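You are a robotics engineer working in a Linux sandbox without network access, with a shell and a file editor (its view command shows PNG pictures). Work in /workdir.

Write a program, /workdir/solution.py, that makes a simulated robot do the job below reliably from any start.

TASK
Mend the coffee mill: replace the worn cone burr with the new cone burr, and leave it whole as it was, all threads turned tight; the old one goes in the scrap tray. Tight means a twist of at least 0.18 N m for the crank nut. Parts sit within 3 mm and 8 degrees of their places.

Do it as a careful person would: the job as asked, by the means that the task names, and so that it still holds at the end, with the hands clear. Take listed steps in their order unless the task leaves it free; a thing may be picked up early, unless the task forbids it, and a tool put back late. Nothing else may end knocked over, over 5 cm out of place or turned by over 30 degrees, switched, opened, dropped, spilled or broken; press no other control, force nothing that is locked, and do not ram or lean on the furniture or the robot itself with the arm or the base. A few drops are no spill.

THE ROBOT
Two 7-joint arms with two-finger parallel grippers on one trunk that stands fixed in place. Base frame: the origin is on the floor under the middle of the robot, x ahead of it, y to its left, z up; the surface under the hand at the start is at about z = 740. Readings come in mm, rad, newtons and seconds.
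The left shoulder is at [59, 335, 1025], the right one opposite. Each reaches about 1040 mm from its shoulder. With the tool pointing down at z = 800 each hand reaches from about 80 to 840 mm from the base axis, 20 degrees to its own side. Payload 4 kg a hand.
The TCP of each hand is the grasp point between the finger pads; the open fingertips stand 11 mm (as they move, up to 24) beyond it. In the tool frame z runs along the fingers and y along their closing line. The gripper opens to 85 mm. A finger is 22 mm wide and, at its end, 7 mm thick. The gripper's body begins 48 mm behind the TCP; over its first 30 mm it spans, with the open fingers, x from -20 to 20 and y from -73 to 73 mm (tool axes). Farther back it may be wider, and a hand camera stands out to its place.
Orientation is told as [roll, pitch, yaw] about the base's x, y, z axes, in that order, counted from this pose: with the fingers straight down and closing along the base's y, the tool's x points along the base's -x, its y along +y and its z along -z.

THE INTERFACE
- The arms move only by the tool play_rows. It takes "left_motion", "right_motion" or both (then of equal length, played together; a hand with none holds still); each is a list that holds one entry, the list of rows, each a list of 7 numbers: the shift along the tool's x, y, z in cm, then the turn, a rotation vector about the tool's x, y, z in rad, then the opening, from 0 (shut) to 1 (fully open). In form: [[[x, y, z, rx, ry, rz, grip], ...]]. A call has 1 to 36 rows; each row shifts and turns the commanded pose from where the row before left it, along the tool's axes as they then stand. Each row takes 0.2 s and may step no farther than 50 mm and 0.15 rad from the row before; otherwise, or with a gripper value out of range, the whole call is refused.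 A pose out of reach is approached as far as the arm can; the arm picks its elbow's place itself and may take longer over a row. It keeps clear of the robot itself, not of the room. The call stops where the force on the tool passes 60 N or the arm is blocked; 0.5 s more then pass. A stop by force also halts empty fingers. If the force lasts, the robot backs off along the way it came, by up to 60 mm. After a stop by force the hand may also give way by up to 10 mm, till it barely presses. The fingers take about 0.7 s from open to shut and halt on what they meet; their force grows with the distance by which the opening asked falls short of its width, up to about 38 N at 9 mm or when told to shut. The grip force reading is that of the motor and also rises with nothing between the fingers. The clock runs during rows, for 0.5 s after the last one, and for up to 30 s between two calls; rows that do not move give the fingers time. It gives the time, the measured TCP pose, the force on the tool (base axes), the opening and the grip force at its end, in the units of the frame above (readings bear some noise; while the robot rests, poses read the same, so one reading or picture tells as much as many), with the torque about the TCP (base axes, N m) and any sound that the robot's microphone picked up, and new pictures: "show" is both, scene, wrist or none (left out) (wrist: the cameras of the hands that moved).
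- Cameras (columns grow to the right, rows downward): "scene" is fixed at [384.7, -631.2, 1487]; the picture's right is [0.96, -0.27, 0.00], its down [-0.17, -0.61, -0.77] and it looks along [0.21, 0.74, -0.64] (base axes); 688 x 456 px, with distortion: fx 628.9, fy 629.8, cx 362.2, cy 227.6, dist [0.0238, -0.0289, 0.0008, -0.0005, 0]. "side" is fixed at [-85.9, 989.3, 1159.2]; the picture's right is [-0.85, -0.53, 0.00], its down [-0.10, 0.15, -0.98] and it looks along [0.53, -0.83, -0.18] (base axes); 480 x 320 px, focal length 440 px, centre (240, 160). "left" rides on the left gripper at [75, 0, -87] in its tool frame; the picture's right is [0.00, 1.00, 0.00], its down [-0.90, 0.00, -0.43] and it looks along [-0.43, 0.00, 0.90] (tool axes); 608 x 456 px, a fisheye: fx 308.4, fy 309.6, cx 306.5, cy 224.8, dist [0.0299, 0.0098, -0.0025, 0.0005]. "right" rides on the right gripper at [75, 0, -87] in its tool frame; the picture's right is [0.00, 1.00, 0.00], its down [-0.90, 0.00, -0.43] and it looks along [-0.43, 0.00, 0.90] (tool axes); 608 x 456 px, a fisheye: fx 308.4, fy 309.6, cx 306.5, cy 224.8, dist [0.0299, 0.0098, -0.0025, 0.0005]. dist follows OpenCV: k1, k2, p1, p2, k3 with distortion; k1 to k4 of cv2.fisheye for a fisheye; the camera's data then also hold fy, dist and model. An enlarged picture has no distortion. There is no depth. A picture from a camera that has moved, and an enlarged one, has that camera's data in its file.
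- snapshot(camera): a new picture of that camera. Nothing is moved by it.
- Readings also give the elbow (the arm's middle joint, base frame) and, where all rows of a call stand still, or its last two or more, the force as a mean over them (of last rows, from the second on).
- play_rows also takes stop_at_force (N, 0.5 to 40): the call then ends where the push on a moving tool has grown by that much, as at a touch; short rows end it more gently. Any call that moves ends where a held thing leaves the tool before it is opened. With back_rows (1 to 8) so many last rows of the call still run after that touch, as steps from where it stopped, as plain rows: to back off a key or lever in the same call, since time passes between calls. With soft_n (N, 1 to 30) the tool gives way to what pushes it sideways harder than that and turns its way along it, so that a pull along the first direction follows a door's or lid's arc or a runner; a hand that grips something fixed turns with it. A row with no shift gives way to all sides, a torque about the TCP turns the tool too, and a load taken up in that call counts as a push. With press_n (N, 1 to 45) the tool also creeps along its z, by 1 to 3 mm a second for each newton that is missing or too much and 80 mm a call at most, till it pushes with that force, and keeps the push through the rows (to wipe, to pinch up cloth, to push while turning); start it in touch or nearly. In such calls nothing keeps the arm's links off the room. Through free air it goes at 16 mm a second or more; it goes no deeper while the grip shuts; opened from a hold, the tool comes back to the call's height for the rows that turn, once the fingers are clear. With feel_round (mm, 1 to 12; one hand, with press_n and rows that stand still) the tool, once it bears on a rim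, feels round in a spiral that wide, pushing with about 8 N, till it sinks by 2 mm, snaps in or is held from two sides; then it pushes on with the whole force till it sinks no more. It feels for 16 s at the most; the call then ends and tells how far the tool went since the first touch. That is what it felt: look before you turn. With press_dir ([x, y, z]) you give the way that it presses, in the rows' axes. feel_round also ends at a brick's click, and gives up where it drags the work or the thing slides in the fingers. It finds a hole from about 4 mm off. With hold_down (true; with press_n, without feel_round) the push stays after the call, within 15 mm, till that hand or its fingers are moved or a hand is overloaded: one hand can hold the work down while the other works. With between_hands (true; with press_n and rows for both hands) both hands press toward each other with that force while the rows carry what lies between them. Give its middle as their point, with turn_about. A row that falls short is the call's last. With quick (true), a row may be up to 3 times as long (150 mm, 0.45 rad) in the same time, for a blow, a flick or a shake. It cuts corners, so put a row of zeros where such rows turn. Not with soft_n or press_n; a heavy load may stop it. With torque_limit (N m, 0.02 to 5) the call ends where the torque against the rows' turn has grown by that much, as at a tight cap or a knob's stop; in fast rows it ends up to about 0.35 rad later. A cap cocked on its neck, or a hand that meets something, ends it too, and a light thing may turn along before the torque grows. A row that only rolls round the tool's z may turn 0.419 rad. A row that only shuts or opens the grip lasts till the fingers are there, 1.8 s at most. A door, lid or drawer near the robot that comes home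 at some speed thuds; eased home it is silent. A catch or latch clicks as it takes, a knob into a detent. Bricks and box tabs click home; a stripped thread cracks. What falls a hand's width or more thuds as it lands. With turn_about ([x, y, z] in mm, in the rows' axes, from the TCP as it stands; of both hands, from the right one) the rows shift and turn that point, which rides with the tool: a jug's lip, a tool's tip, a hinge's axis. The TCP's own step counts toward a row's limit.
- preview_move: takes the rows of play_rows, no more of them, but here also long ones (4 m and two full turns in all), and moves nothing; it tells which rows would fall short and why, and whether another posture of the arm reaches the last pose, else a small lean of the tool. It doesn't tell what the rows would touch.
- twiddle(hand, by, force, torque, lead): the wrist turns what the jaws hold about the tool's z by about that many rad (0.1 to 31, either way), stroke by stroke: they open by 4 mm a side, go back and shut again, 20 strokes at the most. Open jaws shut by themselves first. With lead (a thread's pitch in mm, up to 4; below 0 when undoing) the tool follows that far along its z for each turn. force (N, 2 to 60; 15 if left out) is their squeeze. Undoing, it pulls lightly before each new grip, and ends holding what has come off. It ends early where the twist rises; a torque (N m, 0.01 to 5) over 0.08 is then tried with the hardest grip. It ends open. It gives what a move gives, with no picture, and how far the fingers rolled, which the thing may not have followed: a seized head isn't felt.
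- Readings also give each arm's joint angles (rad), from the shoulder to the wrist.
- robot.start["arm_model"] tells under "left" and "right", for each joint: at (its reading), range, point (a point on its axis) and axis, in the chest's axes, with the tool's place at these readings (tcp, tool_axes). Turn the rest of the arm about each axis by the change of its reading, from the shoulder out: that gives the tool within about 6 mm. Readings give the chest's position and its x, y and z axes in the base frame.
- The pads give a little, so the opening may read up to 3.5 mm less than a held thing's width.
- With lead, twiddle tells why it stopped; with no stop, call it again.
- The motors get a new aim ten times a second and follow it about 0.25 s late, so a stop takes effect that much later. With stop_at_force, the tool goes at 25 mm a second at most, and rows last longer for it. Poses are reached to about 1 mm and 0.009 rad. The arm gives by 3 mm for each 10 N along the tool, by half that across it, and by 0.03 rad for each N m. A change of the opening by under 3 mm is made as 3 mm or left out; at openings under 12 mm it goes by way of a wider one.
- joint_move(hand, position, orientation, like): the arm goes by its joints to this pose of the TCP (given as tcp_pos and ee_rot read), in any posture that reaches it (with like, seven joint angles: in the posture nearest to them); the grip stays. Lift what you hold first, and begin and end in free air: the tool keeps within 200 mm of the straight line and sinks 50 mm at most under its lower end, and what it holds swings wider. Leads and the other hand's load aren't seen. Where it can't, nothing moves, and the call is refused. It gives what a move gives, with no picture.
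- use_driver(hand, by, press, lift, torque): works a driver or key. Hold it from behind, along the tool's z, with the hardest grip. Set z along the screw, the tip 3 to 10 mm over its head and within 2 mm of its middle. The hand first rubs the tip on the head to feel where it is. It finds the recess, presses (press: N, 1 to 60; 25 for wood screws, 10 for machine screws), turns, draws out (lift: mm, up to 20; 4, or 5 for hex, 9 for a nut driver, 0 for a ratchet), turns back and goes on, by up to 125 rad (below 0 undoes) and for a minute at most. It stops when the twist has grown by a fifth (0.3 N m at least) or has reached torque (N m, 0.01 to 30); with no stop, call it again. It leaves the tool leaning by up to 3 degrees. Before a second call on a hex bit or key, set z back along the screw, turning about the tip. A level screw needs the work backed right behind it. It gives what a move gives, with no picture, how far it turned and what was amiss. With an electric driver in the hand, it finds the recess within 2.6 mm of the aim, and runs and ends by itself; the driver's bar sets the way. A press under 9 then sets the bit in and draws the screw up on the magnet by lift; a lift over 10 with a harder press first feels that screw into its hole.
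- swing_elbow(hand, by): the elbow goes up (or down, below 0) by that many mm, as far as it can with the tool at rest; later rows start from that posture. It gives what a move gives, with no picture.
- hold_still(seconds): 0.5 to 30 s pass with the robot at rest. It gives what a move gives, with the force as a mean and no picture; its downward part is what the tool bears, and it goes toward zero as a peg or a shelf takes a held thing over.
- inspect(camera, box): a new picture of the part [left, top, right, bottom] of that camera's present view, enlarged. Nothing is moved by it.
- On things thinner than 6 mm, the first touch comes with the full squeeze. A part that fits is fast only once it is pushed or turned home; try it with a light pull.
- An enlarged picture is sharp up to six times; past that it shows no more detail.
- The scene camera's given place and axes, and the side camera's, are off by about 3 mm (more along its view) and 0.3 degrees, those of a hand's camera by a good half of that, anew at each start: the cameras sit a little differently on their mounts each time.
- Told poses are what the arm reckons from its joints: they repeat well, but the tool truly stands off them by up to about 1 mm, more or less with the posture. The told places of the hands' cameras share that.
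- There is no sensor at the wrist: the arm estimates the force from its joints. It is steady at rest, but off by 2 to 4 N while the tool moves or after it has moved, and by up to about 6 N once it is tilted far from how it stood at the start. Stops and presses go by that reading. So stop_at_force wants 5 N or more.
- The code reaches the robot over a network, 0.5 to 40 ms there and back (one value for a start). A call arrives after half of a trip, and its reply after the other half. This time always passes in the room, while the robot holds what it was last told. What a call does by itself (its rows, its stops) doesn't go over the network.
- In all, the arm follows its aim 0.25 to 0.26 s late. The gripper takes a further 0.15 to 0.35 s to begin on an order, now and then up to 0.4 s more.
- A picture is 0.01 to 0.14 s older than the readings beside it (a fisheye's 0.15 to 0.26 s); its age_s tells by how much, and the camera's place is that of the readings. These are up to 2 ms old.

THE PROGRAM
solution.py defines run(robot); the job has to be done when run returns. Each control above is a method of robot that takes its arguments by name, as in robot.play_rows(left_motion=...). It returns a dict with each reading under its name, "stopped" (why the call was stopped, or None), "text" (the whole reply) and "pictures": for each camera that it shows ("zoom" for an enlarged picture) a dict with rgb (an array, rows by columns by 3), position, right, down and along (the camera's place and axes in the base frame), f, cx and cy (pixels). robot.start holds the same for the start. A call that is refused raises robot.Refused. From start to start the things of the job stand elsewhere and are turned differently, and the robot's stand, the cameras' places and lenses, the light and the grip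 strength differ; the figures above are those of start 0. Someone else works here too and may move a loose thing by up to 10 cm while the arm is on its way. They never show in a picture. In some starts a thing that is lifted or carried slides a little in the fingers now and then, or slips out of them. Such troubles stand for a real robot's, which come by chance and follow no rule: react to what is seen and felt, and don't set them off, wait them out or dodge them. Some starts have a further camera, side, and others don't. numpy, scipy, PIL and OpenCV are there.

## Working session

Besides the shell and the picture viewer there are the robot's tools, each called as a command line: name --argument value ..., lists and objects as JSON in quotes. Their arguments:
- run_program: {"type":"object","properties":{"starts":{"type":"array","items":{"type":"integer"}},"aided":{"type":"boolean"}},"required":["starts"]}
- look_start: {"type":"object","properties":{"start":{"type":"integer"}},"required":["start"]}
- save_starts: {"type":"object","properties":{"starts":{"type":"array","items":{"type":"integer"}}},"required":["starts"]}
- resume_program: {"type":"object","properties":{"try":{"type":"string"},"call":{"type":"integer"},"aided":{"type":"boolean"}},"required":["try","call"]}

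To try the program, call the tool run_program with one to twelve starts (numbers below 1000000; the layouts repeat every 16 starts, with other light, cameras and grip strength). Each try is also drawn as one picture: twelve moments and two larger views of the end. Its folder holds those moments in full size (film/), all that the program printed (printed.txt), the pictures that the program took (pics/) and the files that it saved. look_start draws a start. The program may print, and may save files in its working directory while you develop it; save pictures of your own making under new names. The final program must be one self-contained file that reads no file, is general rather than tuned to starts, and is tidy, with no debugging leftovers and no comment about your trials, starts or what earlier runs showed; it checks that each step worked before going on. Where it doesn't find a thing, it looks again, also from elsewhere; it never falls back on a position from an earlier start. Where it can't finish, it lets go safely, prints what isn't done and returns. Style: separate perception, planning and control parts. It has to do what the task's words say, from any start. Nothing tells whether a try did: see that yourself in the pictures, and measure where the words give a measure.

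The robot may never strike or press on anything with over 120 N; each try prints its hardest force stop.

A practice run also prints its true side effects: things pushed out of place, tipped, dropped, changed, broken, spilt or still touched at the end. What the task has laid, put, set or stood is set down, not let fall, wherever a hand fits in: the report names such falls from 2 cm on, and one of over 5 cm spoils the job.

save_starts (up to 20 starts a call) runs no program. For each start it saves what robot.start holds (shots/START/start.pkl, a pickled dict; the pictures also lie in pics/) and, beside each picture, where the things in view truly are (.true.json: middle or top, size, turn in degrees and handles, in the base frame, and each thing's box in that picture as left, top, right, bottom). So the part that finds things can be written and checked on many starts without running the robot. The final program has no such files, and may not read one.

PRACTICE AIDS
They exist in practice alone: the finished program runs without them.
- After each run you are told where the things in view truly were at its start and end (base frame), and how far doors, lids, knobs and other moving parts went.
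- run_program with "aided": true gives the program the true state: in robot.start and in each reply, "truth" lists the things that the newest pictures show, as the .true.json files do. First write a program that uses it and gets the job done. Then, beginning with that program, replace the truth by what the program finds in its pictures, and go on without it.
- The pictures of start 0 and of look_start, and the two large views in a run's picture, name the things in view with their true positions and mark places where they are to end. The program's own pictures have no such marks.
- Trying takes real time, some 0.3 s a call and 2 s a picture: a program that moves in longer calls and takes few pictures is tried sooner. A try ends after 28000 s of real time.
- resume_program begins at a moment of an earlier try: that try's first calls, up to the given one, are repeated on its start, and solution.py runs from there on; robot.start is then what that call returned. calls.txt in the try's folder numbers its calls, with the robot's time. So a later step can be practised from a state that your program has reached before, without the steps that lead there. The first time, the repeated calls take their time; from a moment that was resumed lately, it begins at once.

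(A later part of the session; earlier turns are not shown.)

```bash
cd /workdir; cat src/a_geometry.py src/b_edges.py src/c_parts.py
```

```text
import collections
import copy
import functools
import itertools
from dataclasses import dataclass, replace
from typing import NamedTuple

import cv2
import numpy as np
from scipy.optimize import least_squares
from scipy.spatial.transform import Rotation

UP = np.array([0.0, 0.0, 1.0])


def wrap(angle, period=2 * np.pi):
    return (angle + period / 2) % period - period / 2


def direction(azimuth):
    return np.array([np.cos(azimuth), np.sin(azimuth), 0.0])


def azimuth_of(vector):
    return float(np.arctan2(vector[1], vector[0]))


def at_height(point, z):
    return np.array([point[0], point[1], z], float)


def level_distance(a, b):
    return float(np.hypot(a[0] - b[0], a[1] - b[1]))


def turn(vector):
    return Rotation.from_rotvec(vector).as_matrix()


class Attitude(NamedTuple):
    """How a hand is turned: where its camera side faces, how far its fingers lean that way, how it rolls sideways."""
    heading: float
    lean: float
    roll: float = 0.0

    @classmethod
    def of(cls, axes, near_heading):
        heading = near_heading + wrap(azimuth_of(axes[:, 1]) + np.pi / 2 - near_heading)
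        return cls(heading, float(np.arctan2(axes[2, 0], -axes[2, 2])), float(-np.arcsin(axes[2, 1])))

    @property
    def axes(self):
        return (turn(UP * self.heading) @ turn([self.roll, 0.0, 0.0]) @ turn([0.0, -self.lean, 0.0])
                @ np.diag([1.0, -1.0, -1.0]))


class Pose:
    """Where a part stands: the middle of its foot, its turn about the vertical, its tilt (a rotation vector)."""

    def __init__(self, foot, yaw=0.0, tilt=(0.0, 0.0, 0.0), quality=0.0):
        self.foot, self.yaw, self.tilt = np.array(foot, float), yaw, np.array(tilt, float)
        self.quality = quality

    @property
    def axes(self):
        return turn(self.tilt) @ turn(UP * self.yaw)

    def place(self, points):
        return self.foot + np.asarray(points, float) @ self.axes.T


def quality_of(pose):
    return pose.quality


class Outline:
    """The edges of a part: circles (radius, height) and straight lines (two ends).

    A silhouette is matched to the outermost edge near it, any other outline to the strongest."""

    def __init__(self, circles=(), lines=(), silhouette=False):
        self.circles, self.silhouette = circles, silhouette
        points, tangents = [], []
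        angles = np.linspace(0, 2 * np.pi, 120, endpoint=False)
        outward = np.stack([np.cos(angles), np.sin(angles), 0 * angles], -1)
        for radius, height in circles:
            points.append(outward * radius + UP * height)
            tangents.append(np.cross(UP, outward))
        for first, last in lines:
            along = np.subtract(last, first)
            points.append(np.linspace(first, last, 40))
            tangents.append(np.tile(along / np.linalg.norm(along), (40, 1)))
        self.points, self.tangents = np.concatenate(points), np.concatenate(tangents)

    def placed(self, pose):
        axes = pose.axes
        return pose.foot + self.points @ axes.T, self.tangents @ axes.T


class View:
    """A picture with its camera model."""

    def __init__(self, picture):
        self.rgb = picture["rgb"].astype(np.float32)
        self.smooth = cv2.GaussianBlur(self.rgb, (0, 0), 1.0)
        self.axes = np.array([picture["right"], picture["down"], picture["along"]], float)
        self.origin = np.array(picture["position"], float)
        self.focal = np.array([picture["f"], picture.get("fy", picture["f"])])
        self.middle = np.array([picture["cx"], picture["cy"]])
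        self.fisheye = picture["dist"] if picture.get("model") == "fisheye" else None

    def in_frame(self, origin, axes):
        view = copy.copy(self)
        view.origin, view.axes = axes.T @ (self.origin - origin), self.axes @ axes
        return view

    def project(self, points):
        local = (np.asarray(points, float) - self.origin) @ self.axes.T
        if self.fisheye is None:
            return local[..., :2] / local[..., 2:] * self.focal + self.middle
        radius = np.maximum(np.hypot(local[..., 0], local[..., 1]), 1e-9)
        angle = np.arctan2(radius, local[..., 2])
        bent = angle * np.polyval([*self.fisheye[::-1], 1.0], angle ** 2)
        return local[..., :2] * (bent / radius)[..., None] * self.focal + self.middle

    def cast(self, points, level):
        """The places on a level plane that these points hide."""
        return self.origin + (points - self.origin) * (self.origin[2] - level) / (self.origin[2] - points[..., 2:])

    def pixel_size(self, point):
        return np.linalg.norm(point - self.origin) / self.focal[0]

    def sample(self, points, image=None, border=cv2.BORDER_REPLICATE):
        """The colours at a two-dimensional array of points."""
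        pixels = self.project(points).astype(np.float32)
        image = self.smooth if image is None else image
        return cv2.remap(image, pixels[..., 0], pixels[..., 1], cv2.INTER_LINEAR, borderMode=border)

    def plan(self, centre, cells, cell):
        """A level plane through centre, 2 * cells + 1 cells wide; columns run along x, rows along y."""
        blur = 0.4 * cell / self.pixel_size(centre)
        image = cv2.GaussianBlur(self.rgb, (0, 0), blur) if blur > 0.5 else self.rgb
        return self.sample(level_grid(centre, cells, cell), image)


def level_grid(centre, cells, cell):
    steps = np.arange(-cells, cells + 1) * cell
    return np.stack(np.broadcast_arrays(centre[0] + steps[None, :], centre[1] + steps[:, None], centre[2]), -1)


def edge_directions(image, faint=3.0):
    """Each pixel's edge direction as a doubled-angle vector, about 1 long on a clear edge."""
    image = cv2.GaussianBlur(image, (0, 0), 0.8)
    gx, gy = (np.atleast_3d(cv2.Sobel(image, cv2.CV_32F, *order)) / 8 for order in ((1, 0), (0, 1)))
    xx, yy, xy = (gx * gx).sum(-1), (gy * gy).sum(-1), (gx * gy).sum(-1)
    return np.stack([xx - yy, 2 * xy], -1) / (xx + yy + faint ** 2)[..., None]


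def search_level(view, outline, centre, reach, cell, yaws=(0.0,), count=1):
    """The best poses of an upright part whose foot is level with centre and within reach of it."""
    span = int(round(reach / cell))
    half = int(np.linalg.norm(outline.points[:, :2], axis=1).max() / cell) + 3
    layers = {height: edge_directions(view.plan(centre + UP * height, half + span, cell))
              for height in np.unique(outline.points[:, 2])}
    scores = np.zeros((len(yaws), 2 * span + 1, 2 * span + 1))
    for score, yaw in zip(scores, yaws):
        points, tangents = outline.placed(Pose((0, 0, 0), yaw))
        columns, rows = np.round(points[:, :2].T / cell).astype(int) + half
        doubled = 2 * np.arctan2(tangents[:, 1], tangents[:, 0])
        wanted = -np.stack([np.cos(doubled), np.sin(doubled)], -1) / len(points)
        for height, edges in layers.items():
            pattern, mine = np.zeros((2 * half + 1, 2 * half + 1, 2), np.float32), outline.points[:, 2] == height
            np.add.at(pattern, (rows[mine], columns[mine]), wanted[mine])
            score += cv2.matchTemplate(edges, cv2.GaussianBlur(pattern, (0, 0), 0.55), cv2.TM_CCORR)
    grid, found = level_grid(centre, span, cell), []
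    for _ in range(count):
        layer, row, column = np.unravel_index(scores.argmax(), scores.shape)
        found.append(Pose(grid[row, column], float(yaws[layer]), quality=float(scores.max())))
        scores[:, np.linalg.norm(grid - grid[row, column], axis=-1) < 8 * cell] = -1
    return found


def search_poses(view, outline, poses, slack):
    """The one of poses at which the outline lies best on the picture's edges, give or take slack mm."""
    points, tangents = (np.array(item) for item in zip(*(outline.placed(pose) for pose in poses)))
    pixels = max(slack / view.pixel_size(points.mean((0, 1))), 1.0)
    edges = edge_directions(cv2.GaussianBlur(view.rgb, (0, 0), 0.6 * pixels), 3.0 / pixels)
    run = view.project(points + 0.1 * tangents) - view.project(points)
    doubled = 2 * np.arctan2(run[..., 1], run[..., 0])
    seen = view.sample(points, edges, cv2.BORDER_CONSTANT)
    scores = -(seen[..., 0] * np.cos(doubled) + seen[..., 1] * np.sin(doubled)).mean(1)
    best = poses[int(scores.argmax())]
    return Pose(best.foot, best.yaw, best.tilt, float(scores.max()))


def fit_outline(view, outline, pose, free="xy", windows=(0.9, 0.45, 0.3)):
    """Lays the outline onto the picture's edges. free names what may change: x, y, z, w (yaw), a and b (tilt).

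    The quality is the share of the outline that lies on an edge."""
    chosen = ["xyzwab".index(letter) for letter in free]
    state = np.array([*pose.foot, pose.yaw, *pose.tilt[:2]])
    scale = max(1.0, view.pixel_size(pose.foot) / 0.2)

    def pose_of(values):
        state[chosen] = values
        return Pose(state[:3], state[3], (state[4], state[5], 0.0))

    def misses(values, rays):
        points, tangents = outline.placed(pose_of(values))
        across = np.cross(rays, tangents)
        return ((points - view.origin) * across).sum(-1) / np.linalg.norm(across, axis=-1) / scale

    for window in windows:
        pose = pose_of(state[chosen])
        points, tangents = outline.placed(pose)
        normals = np.cross(tangents, view.origin - points)
        normals /= np.linalg.norm(normals, axis=-1, keepdims=True)
        steps = np.linspace(-window, window, 25) * scale
        profiles = view.sample(points[:, None] + normals[:, None] * steps[None, :, None])
        slopes = np.linalg.norm(np.gradient(profiles, steps, axis=1), axis=-1)
        peaks = slopes.argmax(1)
        if outline.silhouette:
            crests = (slopes > np.roll(slopes, 1, 1)) & (slopes >= np.roll(slopes, -1, 1))
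            peaks = (np.arange(len(steps)) * (crests & (slopes > 0.3 * slopes.max(1, keepdims=True)))).argmax(1)
        clear = (peaks > 0) & (peaks < len(steps) - 1) & (slopes.max(1) * view.pixel_size(pose.foot) > 1.5)
        if clear.sum() < 12:
            return pose
        rays = points + normals * steps[peaks][:, None] - view.origin
        result = least_squares(lambda values: misses(values, rays)[clear], state[chosen],
                               loss="cauchy", f_scale=window / 4, x_scale=np.array([1, 1, 1, 0.03, 0.03, 0.03])[chosen])
        state[chosen] = result.x
    pose = pose_of(state[chosen])
    pose.quality = float((np.abs(result.fun) < 0.15).sum() / len(points))
    return pose


def rectangle(half_x, half_y, height, corner=8.0):
    a, b = half_x - corner, half_y - corner
    return [((half_x, -b, height), (half_x, b, height)), ((a, half_y, height), (-a, half_y, height)),
            ((-half_x, b, height), (-half_x, -b, height)), ((-a, -half_y, height), (a, -half_y, height))]


def strip(first, last, half_width, height):
    return [((first, -half_width, height), (last, -half_width, height)),
            ((last, half_width, height), (first, half_width, height))]


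def box(xs, ys, zs):
    return np.array(list(itertools.product(xs, ys, zs)), float)


def turned(*profile, at=0.0):
    """The points of a convex solid of revolution with this profile of (radius, height)."""
    ring = np.array([direction(angle) for angle in np.linspace(0, 2 * np.pi, 36, endpoint=False)])
    return np.concatenate([ring * radius + (at, 0.0, height) for radius, height in profile])


BENCH = 740.0
PLATE_TOP = 75.0
SHAFT_TOP = 164.0
TRAY_FLOOR = 4.0
LEAN = 0.66


class Grip(NamedTuple):
    """How to take a resting part: across width, with the fingertips depth under a point of the part."""
    point: tuple
    depth: float
    width: float


@dataclass(frozen=True, eq=False)
class Part:
    """A part of the mill, in its own frame: the origin under its middle hole, z along the shaft."""
    name: str
    seat: float  # height of its foot over the bench when it is fitted
    solid: list  # convex pieces
    grips: dict  # by each tilt about its own x at which it can rest
    outline: Outline  # edges of its top
    underside: tuple = ()  # radii of the edges under its foot
    redness: tuple = (0.0, 1.4)  # range of red over green in its colour
    match: float = 0.5  # share of the outline that a picture has to show
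    contrast: float = 0.3  # least share of its silhouette that does not mirror the bench's colour
    lean: float = LEAN  # of the hand that holds it
    bar: Outline = None  # edges that show its yaw
    period: float = 0.0  # of its yaw, if that matters

    def points(self):
        return np.concatenate(self.solid)

    @property
    def middle(self):
        return (self.points.min(0) + self.points.max(0)) / 2

    @property
    def radius(self):
        return np.ptp(self.points[:, 0]) / 2

    @property
    def face(self):
        return self.outline.points[:, 2].max()

    def pieces(self, pose):
        return [pose.place(piece) for piece in self.solid]

    def is_round(self, tilt):
        return self is not CRANK and tilt % np.pi == 0


NUT = Part("crank nut", 154, [turned((13, 0), (13, 14.5), (8, 17.7), (2, 19))],
           {0.0: Grip((0, 0, 8), 4.5, 26), np.pi / 2: Grip((0, 0, 15), 10, 26), np.pi: Grip((0, 0, 5), 8, 26)},
           Outline([(12.7, 14.5)]), underside=(12.3, 5.3), redness=(1.2, 9.0), match=0.15, lean=0.0)
CRANK = Part("crank", 144, [turned((11, 0), (11, 10)), box((0, 88), (-7, 7), (0, 7)),
                            turned((6, 8), (11, 15), (13, 23), (11.5, 31), (7, 38), at=82)],
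             {0.0: Grip((82, 0, 23), 11, 26), 1.34: Grip((82, 0, 28), 9.5, 26), -1.34: Grip((82, 0, 28), 9.5, 26)},
             Outline([(5.42, 10), (10.32, 10), (11.08, 9.3)]),
             bar=Outline(lines=strip(16, 62, 7.0, 8), silhouette=True), period=2 * np.pi)
HOPPER = Part("hopper", 86, [turned((30, 0), (30, 10)), turned((30, 10), (45, 40)), turned((10, 38), (10, 58))],
              {0.0: Grip((0, 0, 50), 7.5, 20), 1.22: Grip((0, 0, 55), 6, 20), 1.6: Grip((0, 0, 55), 6, 20),
               2.67: Grip((0, 0, 3), 5, 60), np.pi: Grip((0, 0, 3), 5, 60)},
              Outline([(5.84, 58), (9.17, 58), (9.93, 57.3), (44.7, 40)]), underside=(29.5,), redness=(1.0, 9.0), match=0.4,
              bar=Outline(lines=strip(14, 41, 5.0, 38) + strip(-41, -14, 5.0, 38), silhouette=True), period=np.pi)
RING = Part("ring burr", 66, [turned((28, 0), (28, 28))],
            {0.0: Grip((0, 0, 20), 8, 56), np.pi / 2: Grip((0, 0, 21), 8, 56), np.pi: Grip((0, 0, 8), 8, 56)},
            Outline([(20.15, 28), (27.08, 28), (28.08, 27.2)]), underside=(27.08, 19.5))
NEW = Part("new cone burr", 66, [turned((17, 0), (17, 2), (8, 26)), turned((8, 26), (8, 39), (7, 40))],
           {0.0: Grip((0, 0, 34), 6, 16), 1.81: Grip((0, 0, 35), 6, 19)},
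           Outline([(4.39, 40), (7.09, 40)]), match=0.85, contrast=0.13)
WORN = replace(NEW, name="worn cone burr", redness=(1.28, 9.0), match=0.65, contrast=0.25)


class Resting(Pose):
    """The pose of a part that rests with its middle over spot, tilted about its own x."""

    def __init__(self, part, spot, yaw, tilt, quality=0.0):
        super().__init__((0, 0, 0), yaw, direction(yaw) * tilt, quality)
        self.spot, self.rest_tilt = spot, tilt
        self.foot = spot - at_height(self.place(part.middle), self.place(part.points)[:, 2].min())


MILL_SOLID = [box((-68, 68), (-68, 68), (0, 10)), box((-62, 62), (-62, 62), (0, PLATE_TOP)),
              turned((4, 0), (4, SHAFT_TOP))]
TRAY_SOLID = ([box((-50, 50), (-42, 42), (0, TRAY_FLOOR))]
              + [box((-50, 50), (side * 39, side * 42), (0, 20)) for side in (1, -1)]
              + [box((side * 47, side * 50), (-42, 42), (0, 20)) for side in (1, -1)])
SHAFT = Outline([(3.02, SHAFT_TOP), (3.98, SHAFT_TOP - 1)])
HOPPER_RIM = Outline([(45, 126)], silhouette=True)
MILL_WITH_HOPPER = Outline([(45, 126)], rectangle(62.1, 62.1, PLATE_TOP), silhouette=True)
MILL_BARE = Outline([(30, PLATE_TOP)], rectangle(62.1, 62.1, PLATE_TOP), silhouette=True)
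TRAY = Outline(lines=rectangle(50, 42.5, 20))
OPEN_PADS = Outline(lines=[((x0, side * y0, z0), (x1, side * y1, z1)) for side in (1, -1)
                           for x0, y0, z0, x1, y1, z1 in [(-11, 43.05, -24, -11, 43.05, 5),
                                                          (-7, 42.6, 10.65, 5, 42.6, 10.65),
                                                          (11, 44.6, -24, 11, 44.6, 5),
                                                          (11, 49.8, -24, 11, 49.8, -2),
                                                          (11, 45.3, -26, 11, 49.0, -26)]])


class Setback(Exception):
    """A step did not work."""
```

```bash
cd /workdir; cat src/d_perception.py src/e_planning.py
```

```text
def measure_turn(view, part, pose, expected=None):
    """The pose with the yaw at which the part's arm or bar lies."""
    yaws = np.arange(0, part.period, 0.015) if expected is None else expected + np.arange(-0.5, 0.5, 0.015)
    found = search_poses(view, part.bar, [Pose(pose.foot, yaw, pose.tilt) for yaw in yaws], 0.6)
    fitted = fit_outline(view, part.bar, found, "w", (0.9, 0.6))
    note("turn", part.name, np.degrees(fitted.yaw), found.quality, fitted.quality)
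    return Pose(pose.foot, fitted.yaw, pose.tilt, found.quality)


def measure_part(view, part, expected, reach, any_height=False):
    """The pose of an upright part within reach of the expected one."""
    cell = max(0.5 if part is NUT else 0.25, view.pixel_size(expected.foot))
    sight = expected.foot + UP * part.face - view.origin
    feet = [expected.foot + sight * stretch for stretch in (np.linspace(-0.06, 0.06, 5) if any_height else [0.0])]
    found = max((search_level(view, part.outline, foot, reach, cell)[0] for foot in feet), key=quality_of)
    free, windows = ("xy", (1.0, 0.8)) if part is NUT else ("xyz", (0.45, 0.3))
    pose = fit_outline(view, part.outline, Pose(found.foot, expected.yaw), free, windows)
    note("measure", part.name, pose.foot, found.quality, pose.quality, redness(view, part, pose))
    pose.quality *= found.quality > max(0.4, part.match - 0.25)
    if not any_height:
        pose.foot = view.cast(pose.foot + UP * part.face, expected.foot[2] + part.face) - UP * part.face
    return pose


def is_ring_upturned(view, foot):
    """The two faces of the ring burr differ only in the width of their mouths."""
    faces = [Outline([(mouth, RING.face), (27.08, RING.face)]) for mouth in (20.15, 19.5)]
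    top, underside = (search_level(view, face, foot, 4, 0.2)[0].quality for face in faces)
    note("faces", "ring burr", top, underside)
    return underside > top


def turned_to_knob(view, pose):
    """From above the two ends of a standing crank look alike; the knob is the redder one."""
    def knob_redness(option):
        red, green, _ = np.median(view.plan(option.place((82, 0, 34)), 3, 2.0), axis=(0, 1))
        return red / max(green, 1.0)

    return max((Resting(CRANK, pose.spot, pose.yaw + half, 0.0, pose.quality) for half in (0, np.pi)), key=knob_redness)


def measure_shaft(view, expected, reach=10.0):
    """The foot of the mill from the tip of its shaft, or None."""
    found = search_level(view, SHAFT, expected, reach, 0.2)[0]
    pose = fit_outline(view, SHAFT, found, "xy", (0.4, 0.25))
    note("shaft", pose.foot, found.quality, pose.quality)
    return pose.foot if pose.quality > 0.45 else None


def measure_mill(view, outline, expected, reach):
    """The pose of the mill seen from straight above, or None."""
    found = search_level(view, outline, expected, reach, 1.0, np.radians(np.arange(0, 90, 1.5)))[0]
    pose = fit_outline(view, outline, found, "xyzw", (1.5, 1.0, 0.5))
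    note("mill", pose.foot, np.degrees(pose.yaw), found.quality, pose.quality)
    return pose if found.quality > 0.4 and pose.quality > 0.25 else None


def find_tray(view, centre, reach):
    """The pose of the red tray within reach of centre, or None."""
    for pose in search_level(view, TRAY, centre, reach, 2.0, np.radians(np.arange(0, 180, 4)), count=3):
        red, green, _ = np.median(view.plan(pose.foot + UP * TRAY_FLOOR, 8, 4.0), axis=(0, 1))
        note("tray", pose.foot, pose.quality, red / green)
        if pose.quality > 0.6 and red > 1.5 * green:
            return pose
    return None


def draw(view, layers, centre, cells, cell):
    """Layers of convex solids as the plan view about centre would show them, in two shades by turns."""
    image = np.zeros((2 * cells + 1, 2 * cells + 1), np.uint8)
    for index, pieces in enumerate(layers):
        for piece in pieces:
            spots = (view.cast(piece, centre[2]) - centre)[:, :2] / cell + cells
            cv2.fillConvexPoly(image, cv2.convexHull(np.int32(16 * spots)), 50 * (1 + index % 2), cv2.LINE_AA, 4)
    return image


def sketch(view, part, pose):
    """The layers in which a part is drawn: its body, then the circles on the end that faces the camera."""
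    facing = pose.axes[:, 2] @ (view.origin - pose.foot) / np.linalg.norm(view.origin - pose.foot)
    circles = part.outline.circles if facing > 0.4 else [(radius, 0) for radius in part.underside if facing < -0.4]
    return [part.pieces(pose), *([pose.place(turned(circle))] for circle in sorted(circles, reverse=True))]


def redness(view, part, pose):
    """Red over green within the part's silhouette."""
    plan = (pose.place(part.middle), 40, part.radius / 30)
    red, green, _ = view.plan(*plan)[draw(view, [part.pieces(pose)], *plan) > 0].T
    return np.median(red / np.maximum(green, 1.0))


def has_colour_of(view, part, pose):
    """Tells brass and rust from steel."""
    return part.redness[0] < redness(view, part, pose) < part.redness[1]


def recognise(view, part, spot, reach, others, likely_axis=(0.0, 0.0, 0.0)):
    """The resting pose near spot in which the part matches the picture best, leaving out the other things."""
    cell, cells, centre = part.radius / 30, 48, spot + UP * 12
    span = int(reach / cell)
    edges = edge_directions(view.plan(centre, cells + span, cell))
    edges[cv2.dilate(draw(view, [others], centre, cells + span, cell), np.ones((5, 5))) > 0] = 0
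    spots, best = level_grid(spot, span, cell).reshape(-1, 3), Resting(part, spot, 0.0, 0.0)
    for tilt in part.grips:
        for yaw in [0.0] if part.is_round(tilt) else np.arange(0, 2 * np.pi, 0.07):
            pose = Resting(part, spot, yaw, tilt)
            pattern = edge_directions(np.float32(draw(view, sketch(view, part, pose), centre, cells, cell)))
            scores = cv2.matchTemplate(edges, pattern / np.linalg.norm(pattern, axis=-1).sum(), cv2.TM_CCORR)
            scores += 0.04 * pose.axes[:, 2] @ likely_axis
            if scores.max() > best.quality:
                best = Resting(part, spots[scores.argmax()], yaw, tilt, float(scores.max()))
    best.quality -= 0.1 * (not has_colour_of(view, part, best))
    return best


def tints(view, centre, cells, cell):
    """The plan view as green against purple and red against blue, on a scale that shadows hardly change."""
    image = view.sample(level_grid(centre, cells, cell), border=cv2.BORDER_CONSTANT)
    red, green, blue = np.moveaxis(np.log(cv2.GaussianBlur(image, (0, 0), 0.7) + 4.0), -1, 0)
    return np.stack([green - (red + blue) / 2, (red - blue) / 2], -1)


def bare_bench(view, centre, cells, cell):
    """Which cells of the plan view show the bare working surface, taken to have the commonest colour."""
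    plan = tints(view, centre, cells, cell)
    inner = (slice(cells * 2 // 3, -cells * 2 // 3),) * 2
    return np.linalg.norm(plan - np.median(plan[inner], axis=(0, 1)), axis=-1) < 0.06


class Changes:
    """What a picture shows on the bench that an earlier one from the same place does not."""

    def __init__(self, before, view, level, vacated, known):
        self.view, self.plan, near = view, (np.array([450.0, 0.0, level]), 260, 2.0), np.ones((5, 5))
        now, earlier = tints(view, *self.plan), tints(before, *self.plan)
        excess = now - np.clip(now, cv2.erode(earlier, near), cv2.dilate(earlier, near))
        changed = (np.linalg.norm(excess, axis=-1) > 0.05) | (draw(view, [vacated], *self.plan) > 0)
        changed &= ~bare_bench(view, *self.plan) & (cv2.dilate(draw(view, [known], *self.plan), near) == 0)
        self.mask = cv2.morphologyEx(np.float32(changed), cv2.MORPH_OPEN, np.ones((3, 3)))

    def spots(self, size):
        """The places of changes of about this size, the plainest first."""
        share, grid, places = cv2.GaussianBlur(self.mask, (0, 0), min(size / 4, 7.0)), level_grid(*self.plan), []
        while share.max() > 0.18 and len(places) < 8:
            places.append(grid.reshape(-1, 3)[share.argmax()])
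            share[np.linalg.norm(grid - places[-1], axis=-1) < size + 20] = 0
        return places

    def cover(self, pieces):
        """The share of these pieces' silhouette that lies on changes."""
        inside = draw(self.view, [pieces], *self.plan) > 0
        return self.mask[inside].sum() / max(inside.sum(), 1)

WRIST, FOREARM, UPPER_ARM = 309.5, 314.3, 420.8
ARM_SPAN = (310.0, 732.0)
WRIST_BEND = 1.83
TRUNK_CLEARANCE = 245.0
TRAVEL_HEIGHT = 235.0
LEANS = (-0.6, -0.3, 0.0, 0.33, LEAN, 1.0)
AWKWARD = 500.0


def fingertip(width):
    """How far beyond the TCP the fingers end at this opening."""
    return 57.15 * np.sqrt(1 - ((width / 2 - 4.6) / 57.15) ** 2) - 33.0


def lowest_corner(width, axes):
    return np.array([-11.0 * np.sign(round(axes[2, 0], 1)), 0.0, fingertip(width)])


@functools.cache
def hand_shape(width):
    """Points on the back and the front of a hand that is open around this width, in the tool frame."""
    fingers = width / 2 + 8
    body = [(fingertip(width), -11, 11, fingers + 8), (0, -12, 12, fingers + 14), (-20, -16, 16, fingers + 30),
            (-45, -20, 20, 73), (-75, -38, 38, 73), (-120, -50, 50, 50), (-WRIST, -55, 55, 55)]
    camera = [(-65, 60, 90, 25), (-110, 60, 100, 25)]
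    slices = [between for run in (body, camera) for first, last in zip(run, run[1:])
              for between in np.linspace(first, last, min(2 + int(first[0] - last[0]) // 15, 7))]
    return np.array([(x, y, z) for z, back, front, half in slices for x in (back, front)
                     for y in np.linspace(-half, half, 9)])


def overreach(shoulder, tcp, attitude):
    """By how many mm the wrist would be too far out, too near to the shoulder or the trunk, or bent too far back."""
    fingers = attitude.axes[:, 2]
    wrist = tcp - WRIST * fingers
    span = np.linalg.norm(wrist - shoulder, axis=-1)
    leeway = np.arccos(np.clip((span ** 2 + FOREARM ** 2 - UPPER_ARM ** 2) / (2 * span * FOREARM), -1, 1))
    bend = np.arccos((wrist - shoulder) @ fingers / span) - leeway
    excesses = (ARM_SPAN[0] - span, span - ARM_SPAN[1], TRUNK_CLEARANCE - np.hypot(wrist[..., 0], wrist[..., 1]),
                (bend - WRIST_BEND) * WRIST)
    return np.maximum(excesses, 0).sum(0)


def upright_ceiling(shoulder, point):
    """The highest place over point for the TCP with the tool straight down."""
    return shoulder[2] - WRIST + np.sqrt(max(ARM_SPAN[1] ** 2 - level_distance(shoulder, point) ** 2, 0.0))


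def look_down(shoulder, camera, point):
    """The TCP and the attitude, within reach if possible, that put the hand's camera at point."""
    outward = azimuth_of(point - shoulder)
    attitudes = [Attitude(outward + askew, lean) for askew in np.arange(-1.5, 1.51, 0.25) for lean in (0.0, 0.33, LEAN)]
    best = min(attitudes, key=lambda attitude: overreach(shoulder, point - attitude.axes @ camera, attitude)
               + abs(attitude.heading - outward) + abs(attitude.lean - 0.33))
    return point - best.axes @ camera, best


@dataclass
class Hold:
    """How a part sits in the hand: its foot in the tool frame, the lean at which it is upright, its yaw to the hand."""
    part: Part
    width: float
    offset: np.ndarray
    lean: float
    twist: float

    @classmethod
    def planned(cls, part, pose, heading, lean=None, tilt=0.0):
        grip, lean = part.grips[tilt], part.lean if lean is None else lean
        axes = turn(pose.tilt) @ Attitude(heading, lean).axes
        tip = pose.axes @ grip.point - UP * grip.depth
        return cls(part, grip.width, lowest_corner(grip.width, axes) - axes.T @ tip, lean, pose.yaw - heading)

    def tool(self, pose):
        """The TCP and the attitude that bring the part to pose."""
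        heading = pose.yaw - self.twist
        axes = turn(pose.tilt) @ Attitude(heading, self.lean).axes
        return pose.foot - axes @ self.offset, Attitude.of(axes, heading)


def ways_to_take(part, pose, outward):
    """The holds on a resting part with which it can be turned about its own x, each with the pose it is meant for."""
    tilt = pose.rest_tilt
    yaws = np.arange(0, np.pi, 0.2) if part.is_round(tilt) else [pose.yaw]
    for yaw, side, lean in itertools.product(yaws, (1, -1), LEANS):
        if lean * side * np.sin(tilt) < 0.01:
            meant = Resting(part, pose.spot, yaw, tilt)
            heading = outward + wrap(yaw - side * np.pi / 2 - outward)
            yield Hold.planned(part, meant, heading, lean + side * tilt, tilt), meant


def righted(tilt):
    """The tilt that is left when the hand has swung a part toward upright."""
    return np.sign(tilt) * max(abs(tilt) - (LEANS[-1] - LEANS[0]), 0.0)


def can_right(hold, tilt):
    return LEANS[0] - 0.01 < hold.lean - np.sin(hold.twist) * righted(tilt) < LEANS[-1] + 0.01


class BenchMap:
    """How high things stand on the bench; whatever is neither bare bench nor known counts as tall."""

    CELL, CELLS, TALL = 4.0, 130, 130.0

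    def __init__(self, view, level, obstacles, harmless):
        self.centre = np.array([450.0, 0.0, level])
        plan = (self.centre, self.CELLS, self.CELL)
        self.grid, bare = level_grid(*plan), bare_bench(view, *plan)
        known = cv2.dilate(draw(view, [obstacles + harmless], *plan), np.ones((3, 3))) > 0
        tops = np.float32(~bare & ~known) * self.TALL
        for piece in sorted(obstacles, key=lambda piece: piece[:, 2].max()):
            cv2.fillConvexPoly(tops, cv2.convexHull(self.cells(piece)), piece[:, 2].max() - level + 2)
        self.tops = cv2.dilate(tops, np.ones((3, 3)))
        self.room = cv2.distanceTransform(np.uint8(bare & (tops == 0)), cv2.DIST_L2, 5) * self.CELL

    def cells(self, points):
        cells = np.round((points - self.centre)[..., :2] / self.CELL).astype(np.int32) + self.CELLS
        return np.clip(cells, 0, 2 * self.CELLS)

    def look_up(self, layer, points):
        cells = self.cells(points)
        return layer[cells[..., 1], cells[..., 0]]

    def awkwardness(self, shoulder, hold, pose):
        """The cost of having the hand on a part at pose: things in its way, reach, wrist twist."""
        tcp, attitude = hold.tool(pose)
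        shape = tcp[..., None, :] + hand_shape(hold.width) @ attitude.axes.T
        overlap = np.maximum(self.look_up(self.tops, shape) + self.centre[2] - shape[..., 2], 0)
        raised = tcp + UP * (self.centre[2] + TRAVEL_HEIGHT - tcp[..., 2:])
        strain = overreach(shoulder, tcp - UP * 15, attitude) + overreach(shoulder, raised, attitude)
        outward = np.arctan2(tcp[..., 1] - shoulder[1], tcp[..., 0] - shoulder[0])
        return (25 * np.minimum(overlap.max(-1), 25) + 0.5 * overlap.sum(-1) + 200 * strain
                + 120 * wrap(attitude.heading - outward) ** 2)

    def parking(self, shoulder, holds, start, tilt=0.0):
        """A free place near start where a part can be set down with the first of holds and taken with the others."""
        part, choices = holds[0].part, []
        spots = self.grid[::3, ::3].reshape(-1, 3)
        spots = spots[self.look_up(self.room, spots) > part.radius + 12]
        if not len(spots):
            raise Setback(f"there is no free place for the {part.name}")
        ways = start + (spots - start)[:, None] * np.linspace(0, 1, 16)[:, None]
        lengths = np.linalg.norm((spots - start)[:, :2], axis=-1)
        costs = (10 * np.maximum(part.radius + 40 - self.look_up(self.room, spots), 0)
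                 + lengths * (0.5 + (self.look_up(self.tops, ways) > 0).mean(1)))
        for heading in np.arange(-2.4, 2.41, 0.2):
            poses = Resting(part, spots, heading + holds[0].twist, tilt)
            total = costs + sum(self.awkwardness(shoulder, hold, poses) for hold in holds) / len(holds)
            choices.append((total.min(), Resting(part, spots[total.argmin()], poses.yaw, tilt)))
        cost, pose = min(choices, key=lambda choice: choice[0])
        note("parking", part.name, pose.spot, pose.yaw - holds[0].twist, tilt, cost)
        return pose
```

```bash
cd /workdir; cat src/f_control.py
```

```text
class Hand:
    """One arm, moved by the place of its TCP and its attitude."""

    PLAIN_POSTURE = [0.35, 0.45, 0.0, 1.3, 0.0, 1.4, -0.35]

    def __init__(self, robot, side):
        self.robot, self.side, self.reply = robot, side, robot.start
        self.shoulder = np.add(robot.start["chest position"], robot.start["arm_model"][side]["point"][1])
        self.opening, self.load = 85.0, 0.0
        self.adopt_upright()

    def read(self, key):
        return self.reply[f"{self.side}_{key}"]

    @property
    def tcp(self):
        return np.array(self.read("tcp_pos"), float)

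    @property
    def axes(self):
        return Rotation.from_euler("xyz", self.read("ee_rot")).as_matrix() @ np.diag([-1.0, 1.0, -1.0])

    def outward(self, point):
        return azimuth_of(point - self.shoulder)

    def adopt(self):
        """Takes the measured pose as the commanded one, after the robot has changed that by itself."""
        self.aim, self.aim_axes = self.tcp, self.axes
        measured = Attitude.of(self.axes, self.attitude.heading)
        if np.abs(np.subtract(measured, self.attitude)).max() > 0.03:
            self.attitude = measured

    def adopt_upright(self):
        """As adopt, reading from the last joint how far round the upright hand is wound."""
        wound = self.read("joint angles")[6] * (-1 if self.side == "left" else 1)
        self.attitude = Attitude.of(self.axes, self.outward(self.tcp) + wound)
        self.adopt()

    def unfold(self):
        """Brings an arm whose shoulder or forearm is wound far round into the plain posture."""
        if np.abs(self.read("joint angles"))[[0, 4]].max() > 1.5:
            self.travel(self.aim + UP * 60, self.attitude, np.linspace(0.2, 1, 5))
            place = [480.0, float(np.sign(self.shoulder[1]) * 180), 1080.0]
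            self.reply = self.robot.joint_move(hand=self.side, position=place, orientation=[0.0, 0.0, np.pi],
                                               like=self.PLAIN_POSTURE)
            self.adopt_upright()
            note("unfolded", self.read("joint angles"), list(self.attitude))

    def play(self, rows, **options):
        self.reply = self.robot.play_rows(**{f"{self.side}_motion": [rows]}, **options)
        if "left the tool" in (self.reply["stopped"] or "") or self.read("opening") < self.load - 8:
            self.load = 0.0
            self.adopt()
            raise Setback("a part slipped out of the fingers")

    def still_rows(self, count):
        return [[0.0] * 6 + [self.opening / 85]] * count

    def travel(self, tcp, attitude, shares, **options):
        """Plays the straight way to a pose; tells whether the pose was reached."""
        start, first, place, axes = self.aim, np.array(self.attitude), self.aim, self.aim_axes
        for batch in np.array_split(shares, 1 + len(shares) // 34):
            rows = []
            for share in batch:
                self.attitude = Attitude(*(first + (attitude - first) * share))
                next_place, next_axes = start + (tcp - start) * share, self.attitude.axes
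                rotation = Rotation.from_matrix(axes.T @ next_axes).as_rotvec()
                rows.append([*map(float, axes.T @ (next_place - place) / 10), *map(float, rotation), self.opening / 85])
                place, axes = next_place, next_axes
            self.play(rows + self.still_rows(2), **options)
            if self.reply["stopped"] or "out of reach" in self.reply["text"]:
                if "as much as was asked" not in (self.reply["stopped"] or ""): note("short", tcp, self.tcp - tcp, extra(self.reply)[:150], self.read("joint angles"))
                self.adopt()
                return not self.reply["stopped"] and np.linalg.norm(self.tcp - tcp) < 3
        error = self.tcp - tcp
        if np.linalg.norm(error) > 3:
            note("blocked", tcp, error, extra(self.reply)[:150], self.read("wrist_force"))
            self.aim, self.aim_axes = tcp + 0.6 * np.clip(at_height(error, 0.0), -3, 3), axes
            return False
        self.aim = tcp + 0.6 * error
        self.aim_axes = turn(0.6 * Rotation.from_matrix(self.axes @ axes.T).as_rotvec()) @ axes
        return True

    def move(self, tcp, attitude=None, opening=None):
        """A free move that starts and ends gently and leaves the hand at rest."""
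        attitude = attitude or self.attitude
        self.opening = self.opening if opening is None else min(opening, 85.0)
        for _ in range(2):
            turning = np.linalg.norm(np.subtract(attitude, self.attitude))
            count = int(np.ceil(max(2, np.linalg.norm(tcp - self.aim) / 26, turning / 0.08)))
            if self.travel(tcp, attitude, (1 - np.cos(np.pi * np.arange(1, count + 1) / count)) / 2):
                return
            if self.reply["stopped"]:
                raise Setback(f"a move was stopped: {self.reply['stopped']}")
        raise Setback("a pose was not reached")

    def feel(self, tcp, force=7.0, step=5.0):
        """A slow straight move that ends at a touch; tells whether it went all the way."""
        count = int(np.ceil(max(1, np.linalg.norm(tcp - self.aim) / step)))
        return self.travel(tcp, self.attitude, np.arange(1, count + 1) / count, stop_at_force=force)

    def feel_round(self):
        """Pushes down lightly and circles until the held thing sinks in."""
        self.play(self.still_rows(3), press_n=8, feel_round=3, press_dir=[*map(float, self.axes.T @ -UP)])
        note("text", "feel_round", extra(self.reply)[:150])
        self.adopt()

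    def grip(self, opening):
        self.opening, self.load = min(opening, 85.0), 0.0
        self.play(self.still_rows(1))

    def twiddle(self, **options):
        """Turns what is between the fingers; gives how far they rolled and why they stopped."""
        self.reply = self.robot.twiddle(hand=self.side, **options)
        self.adopt_upright()
        self.load = 0.0
        self.opening = 0.0 if self.read("gripper_force") > 10 else min(self.read("opening"), 85.0)
        note("twiddle", self.tcp, self.read("opening"), extra(self.reply))
        return self.reply["fingers rolled"], self.reply["stopped"] or ""


class Eye:
    """The camera on a hand."""

    def __init__(self, hand):
        self.hand, self.lens = hand, None

    def calibrate(self):
        """Finds where the camera sits on the hand from how the fully open pads appear."""
        picture = self.hand.robot.snapshot(camera=self.hand.side)["pictures"][self.hand.side]
        self.lens = View(picture).in_frame(self.hand.tcp, self.hand.axes)
        shifts = [Pose(shift) for shift in itertools.product(np.arange(-7.0, 7.1), repeat=3)]
        pads = search_poses(self.lens, OPEN_PADS, shifts, 0.6)
        pads = fit_outline(self.lens, OPEN_PADS, pads, "xyz", (0.5, 0.4, 0.3))
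        note("calibrate", pads.foot, pads.quality)
        if pads.quality > 0.7:
            self.lens.origin = self.lens.origin - pads.foot
        return pads.quality > 0.7

    def placed(self, picture):
        view = View(picture)
        view.origin = self.hand.tcp + self.hand.axes @ self.lens.origin
        return view

    def overview(self):
        return self.placed(self.hand.robot.snapshot(camera=self.hand.side)["pictures"][self.hand.side])

    def close_up(self, point, radius):
        local = self.hand.axes.T @ (point - self.hand.tcp)
        size = np.array(self.lens.rgb.shape[1::-1])
        half = np.clip(radius / self.lens.pixel_size(local), 50, size.min() / 2 - 1)
        middle = np.clip(self.lens.project(local), half, size - half)
        box = [int(value) for value in (*(middle - half), *(middle + half))]
        return self.placed(self.hand.robot.inspect(camera=self.hand.side, box=box)["pictures"]["zoom"])

    def locate(self, part, expected, reach, any_height=False, any_turn=False, check_colour=False):
        """The pose of an upright part within reach of the expected one, or None."""
        radius = np.abs(part.outline.points[:, 0]).max()
        view = self.close_up(expected.foot + UP * part.face, max(radius + 7, 22) + reach)
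        pose = measure_part(view, part, expected, reach, any_height)
        if pose.quality < part.match or check_colour and not has_colour_of(view, part, pose):
            return None
        if part is RING and is_ring_upturned(view, pose.foot):
            return None
        if part.bar:
            view = self.close_up(pose.foot + UP * part.face, 70)
            pose = measure_turn(view, part, pose, None if any_turn else expected.yaw)
        return pose

    def recognise(self, part, spot, reach, others, **hints):
        """The likeliest resting pose of a part within reach of spot."""
        view = self.close_up(spot + UP * 12, 1.5 * part.radius + reach)
        pose = recognise(view, part, spot, reach, others, **hints)
        if pose.quality > 0.35:
            pose = recognise(view, part, pose.spot, 6, others, **hints)
        if part is RING and part.is_round(pose.rest_tilt):
            pose = Resting(part, pose.spot, 0.0, np.pi * is_ring_upturned(view, pose.spot), pose.quality)
        if part is CRANK and pose.rest_tilt == 0:
            pose = turned_to_knob(view, pose)
        note("recognise", part.name, spot, pose.spot, np.degrees(pose.yaw), np.degrees(pose.rest_tilt), pose.quality, redness(view, part, pose))
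        return pose
```

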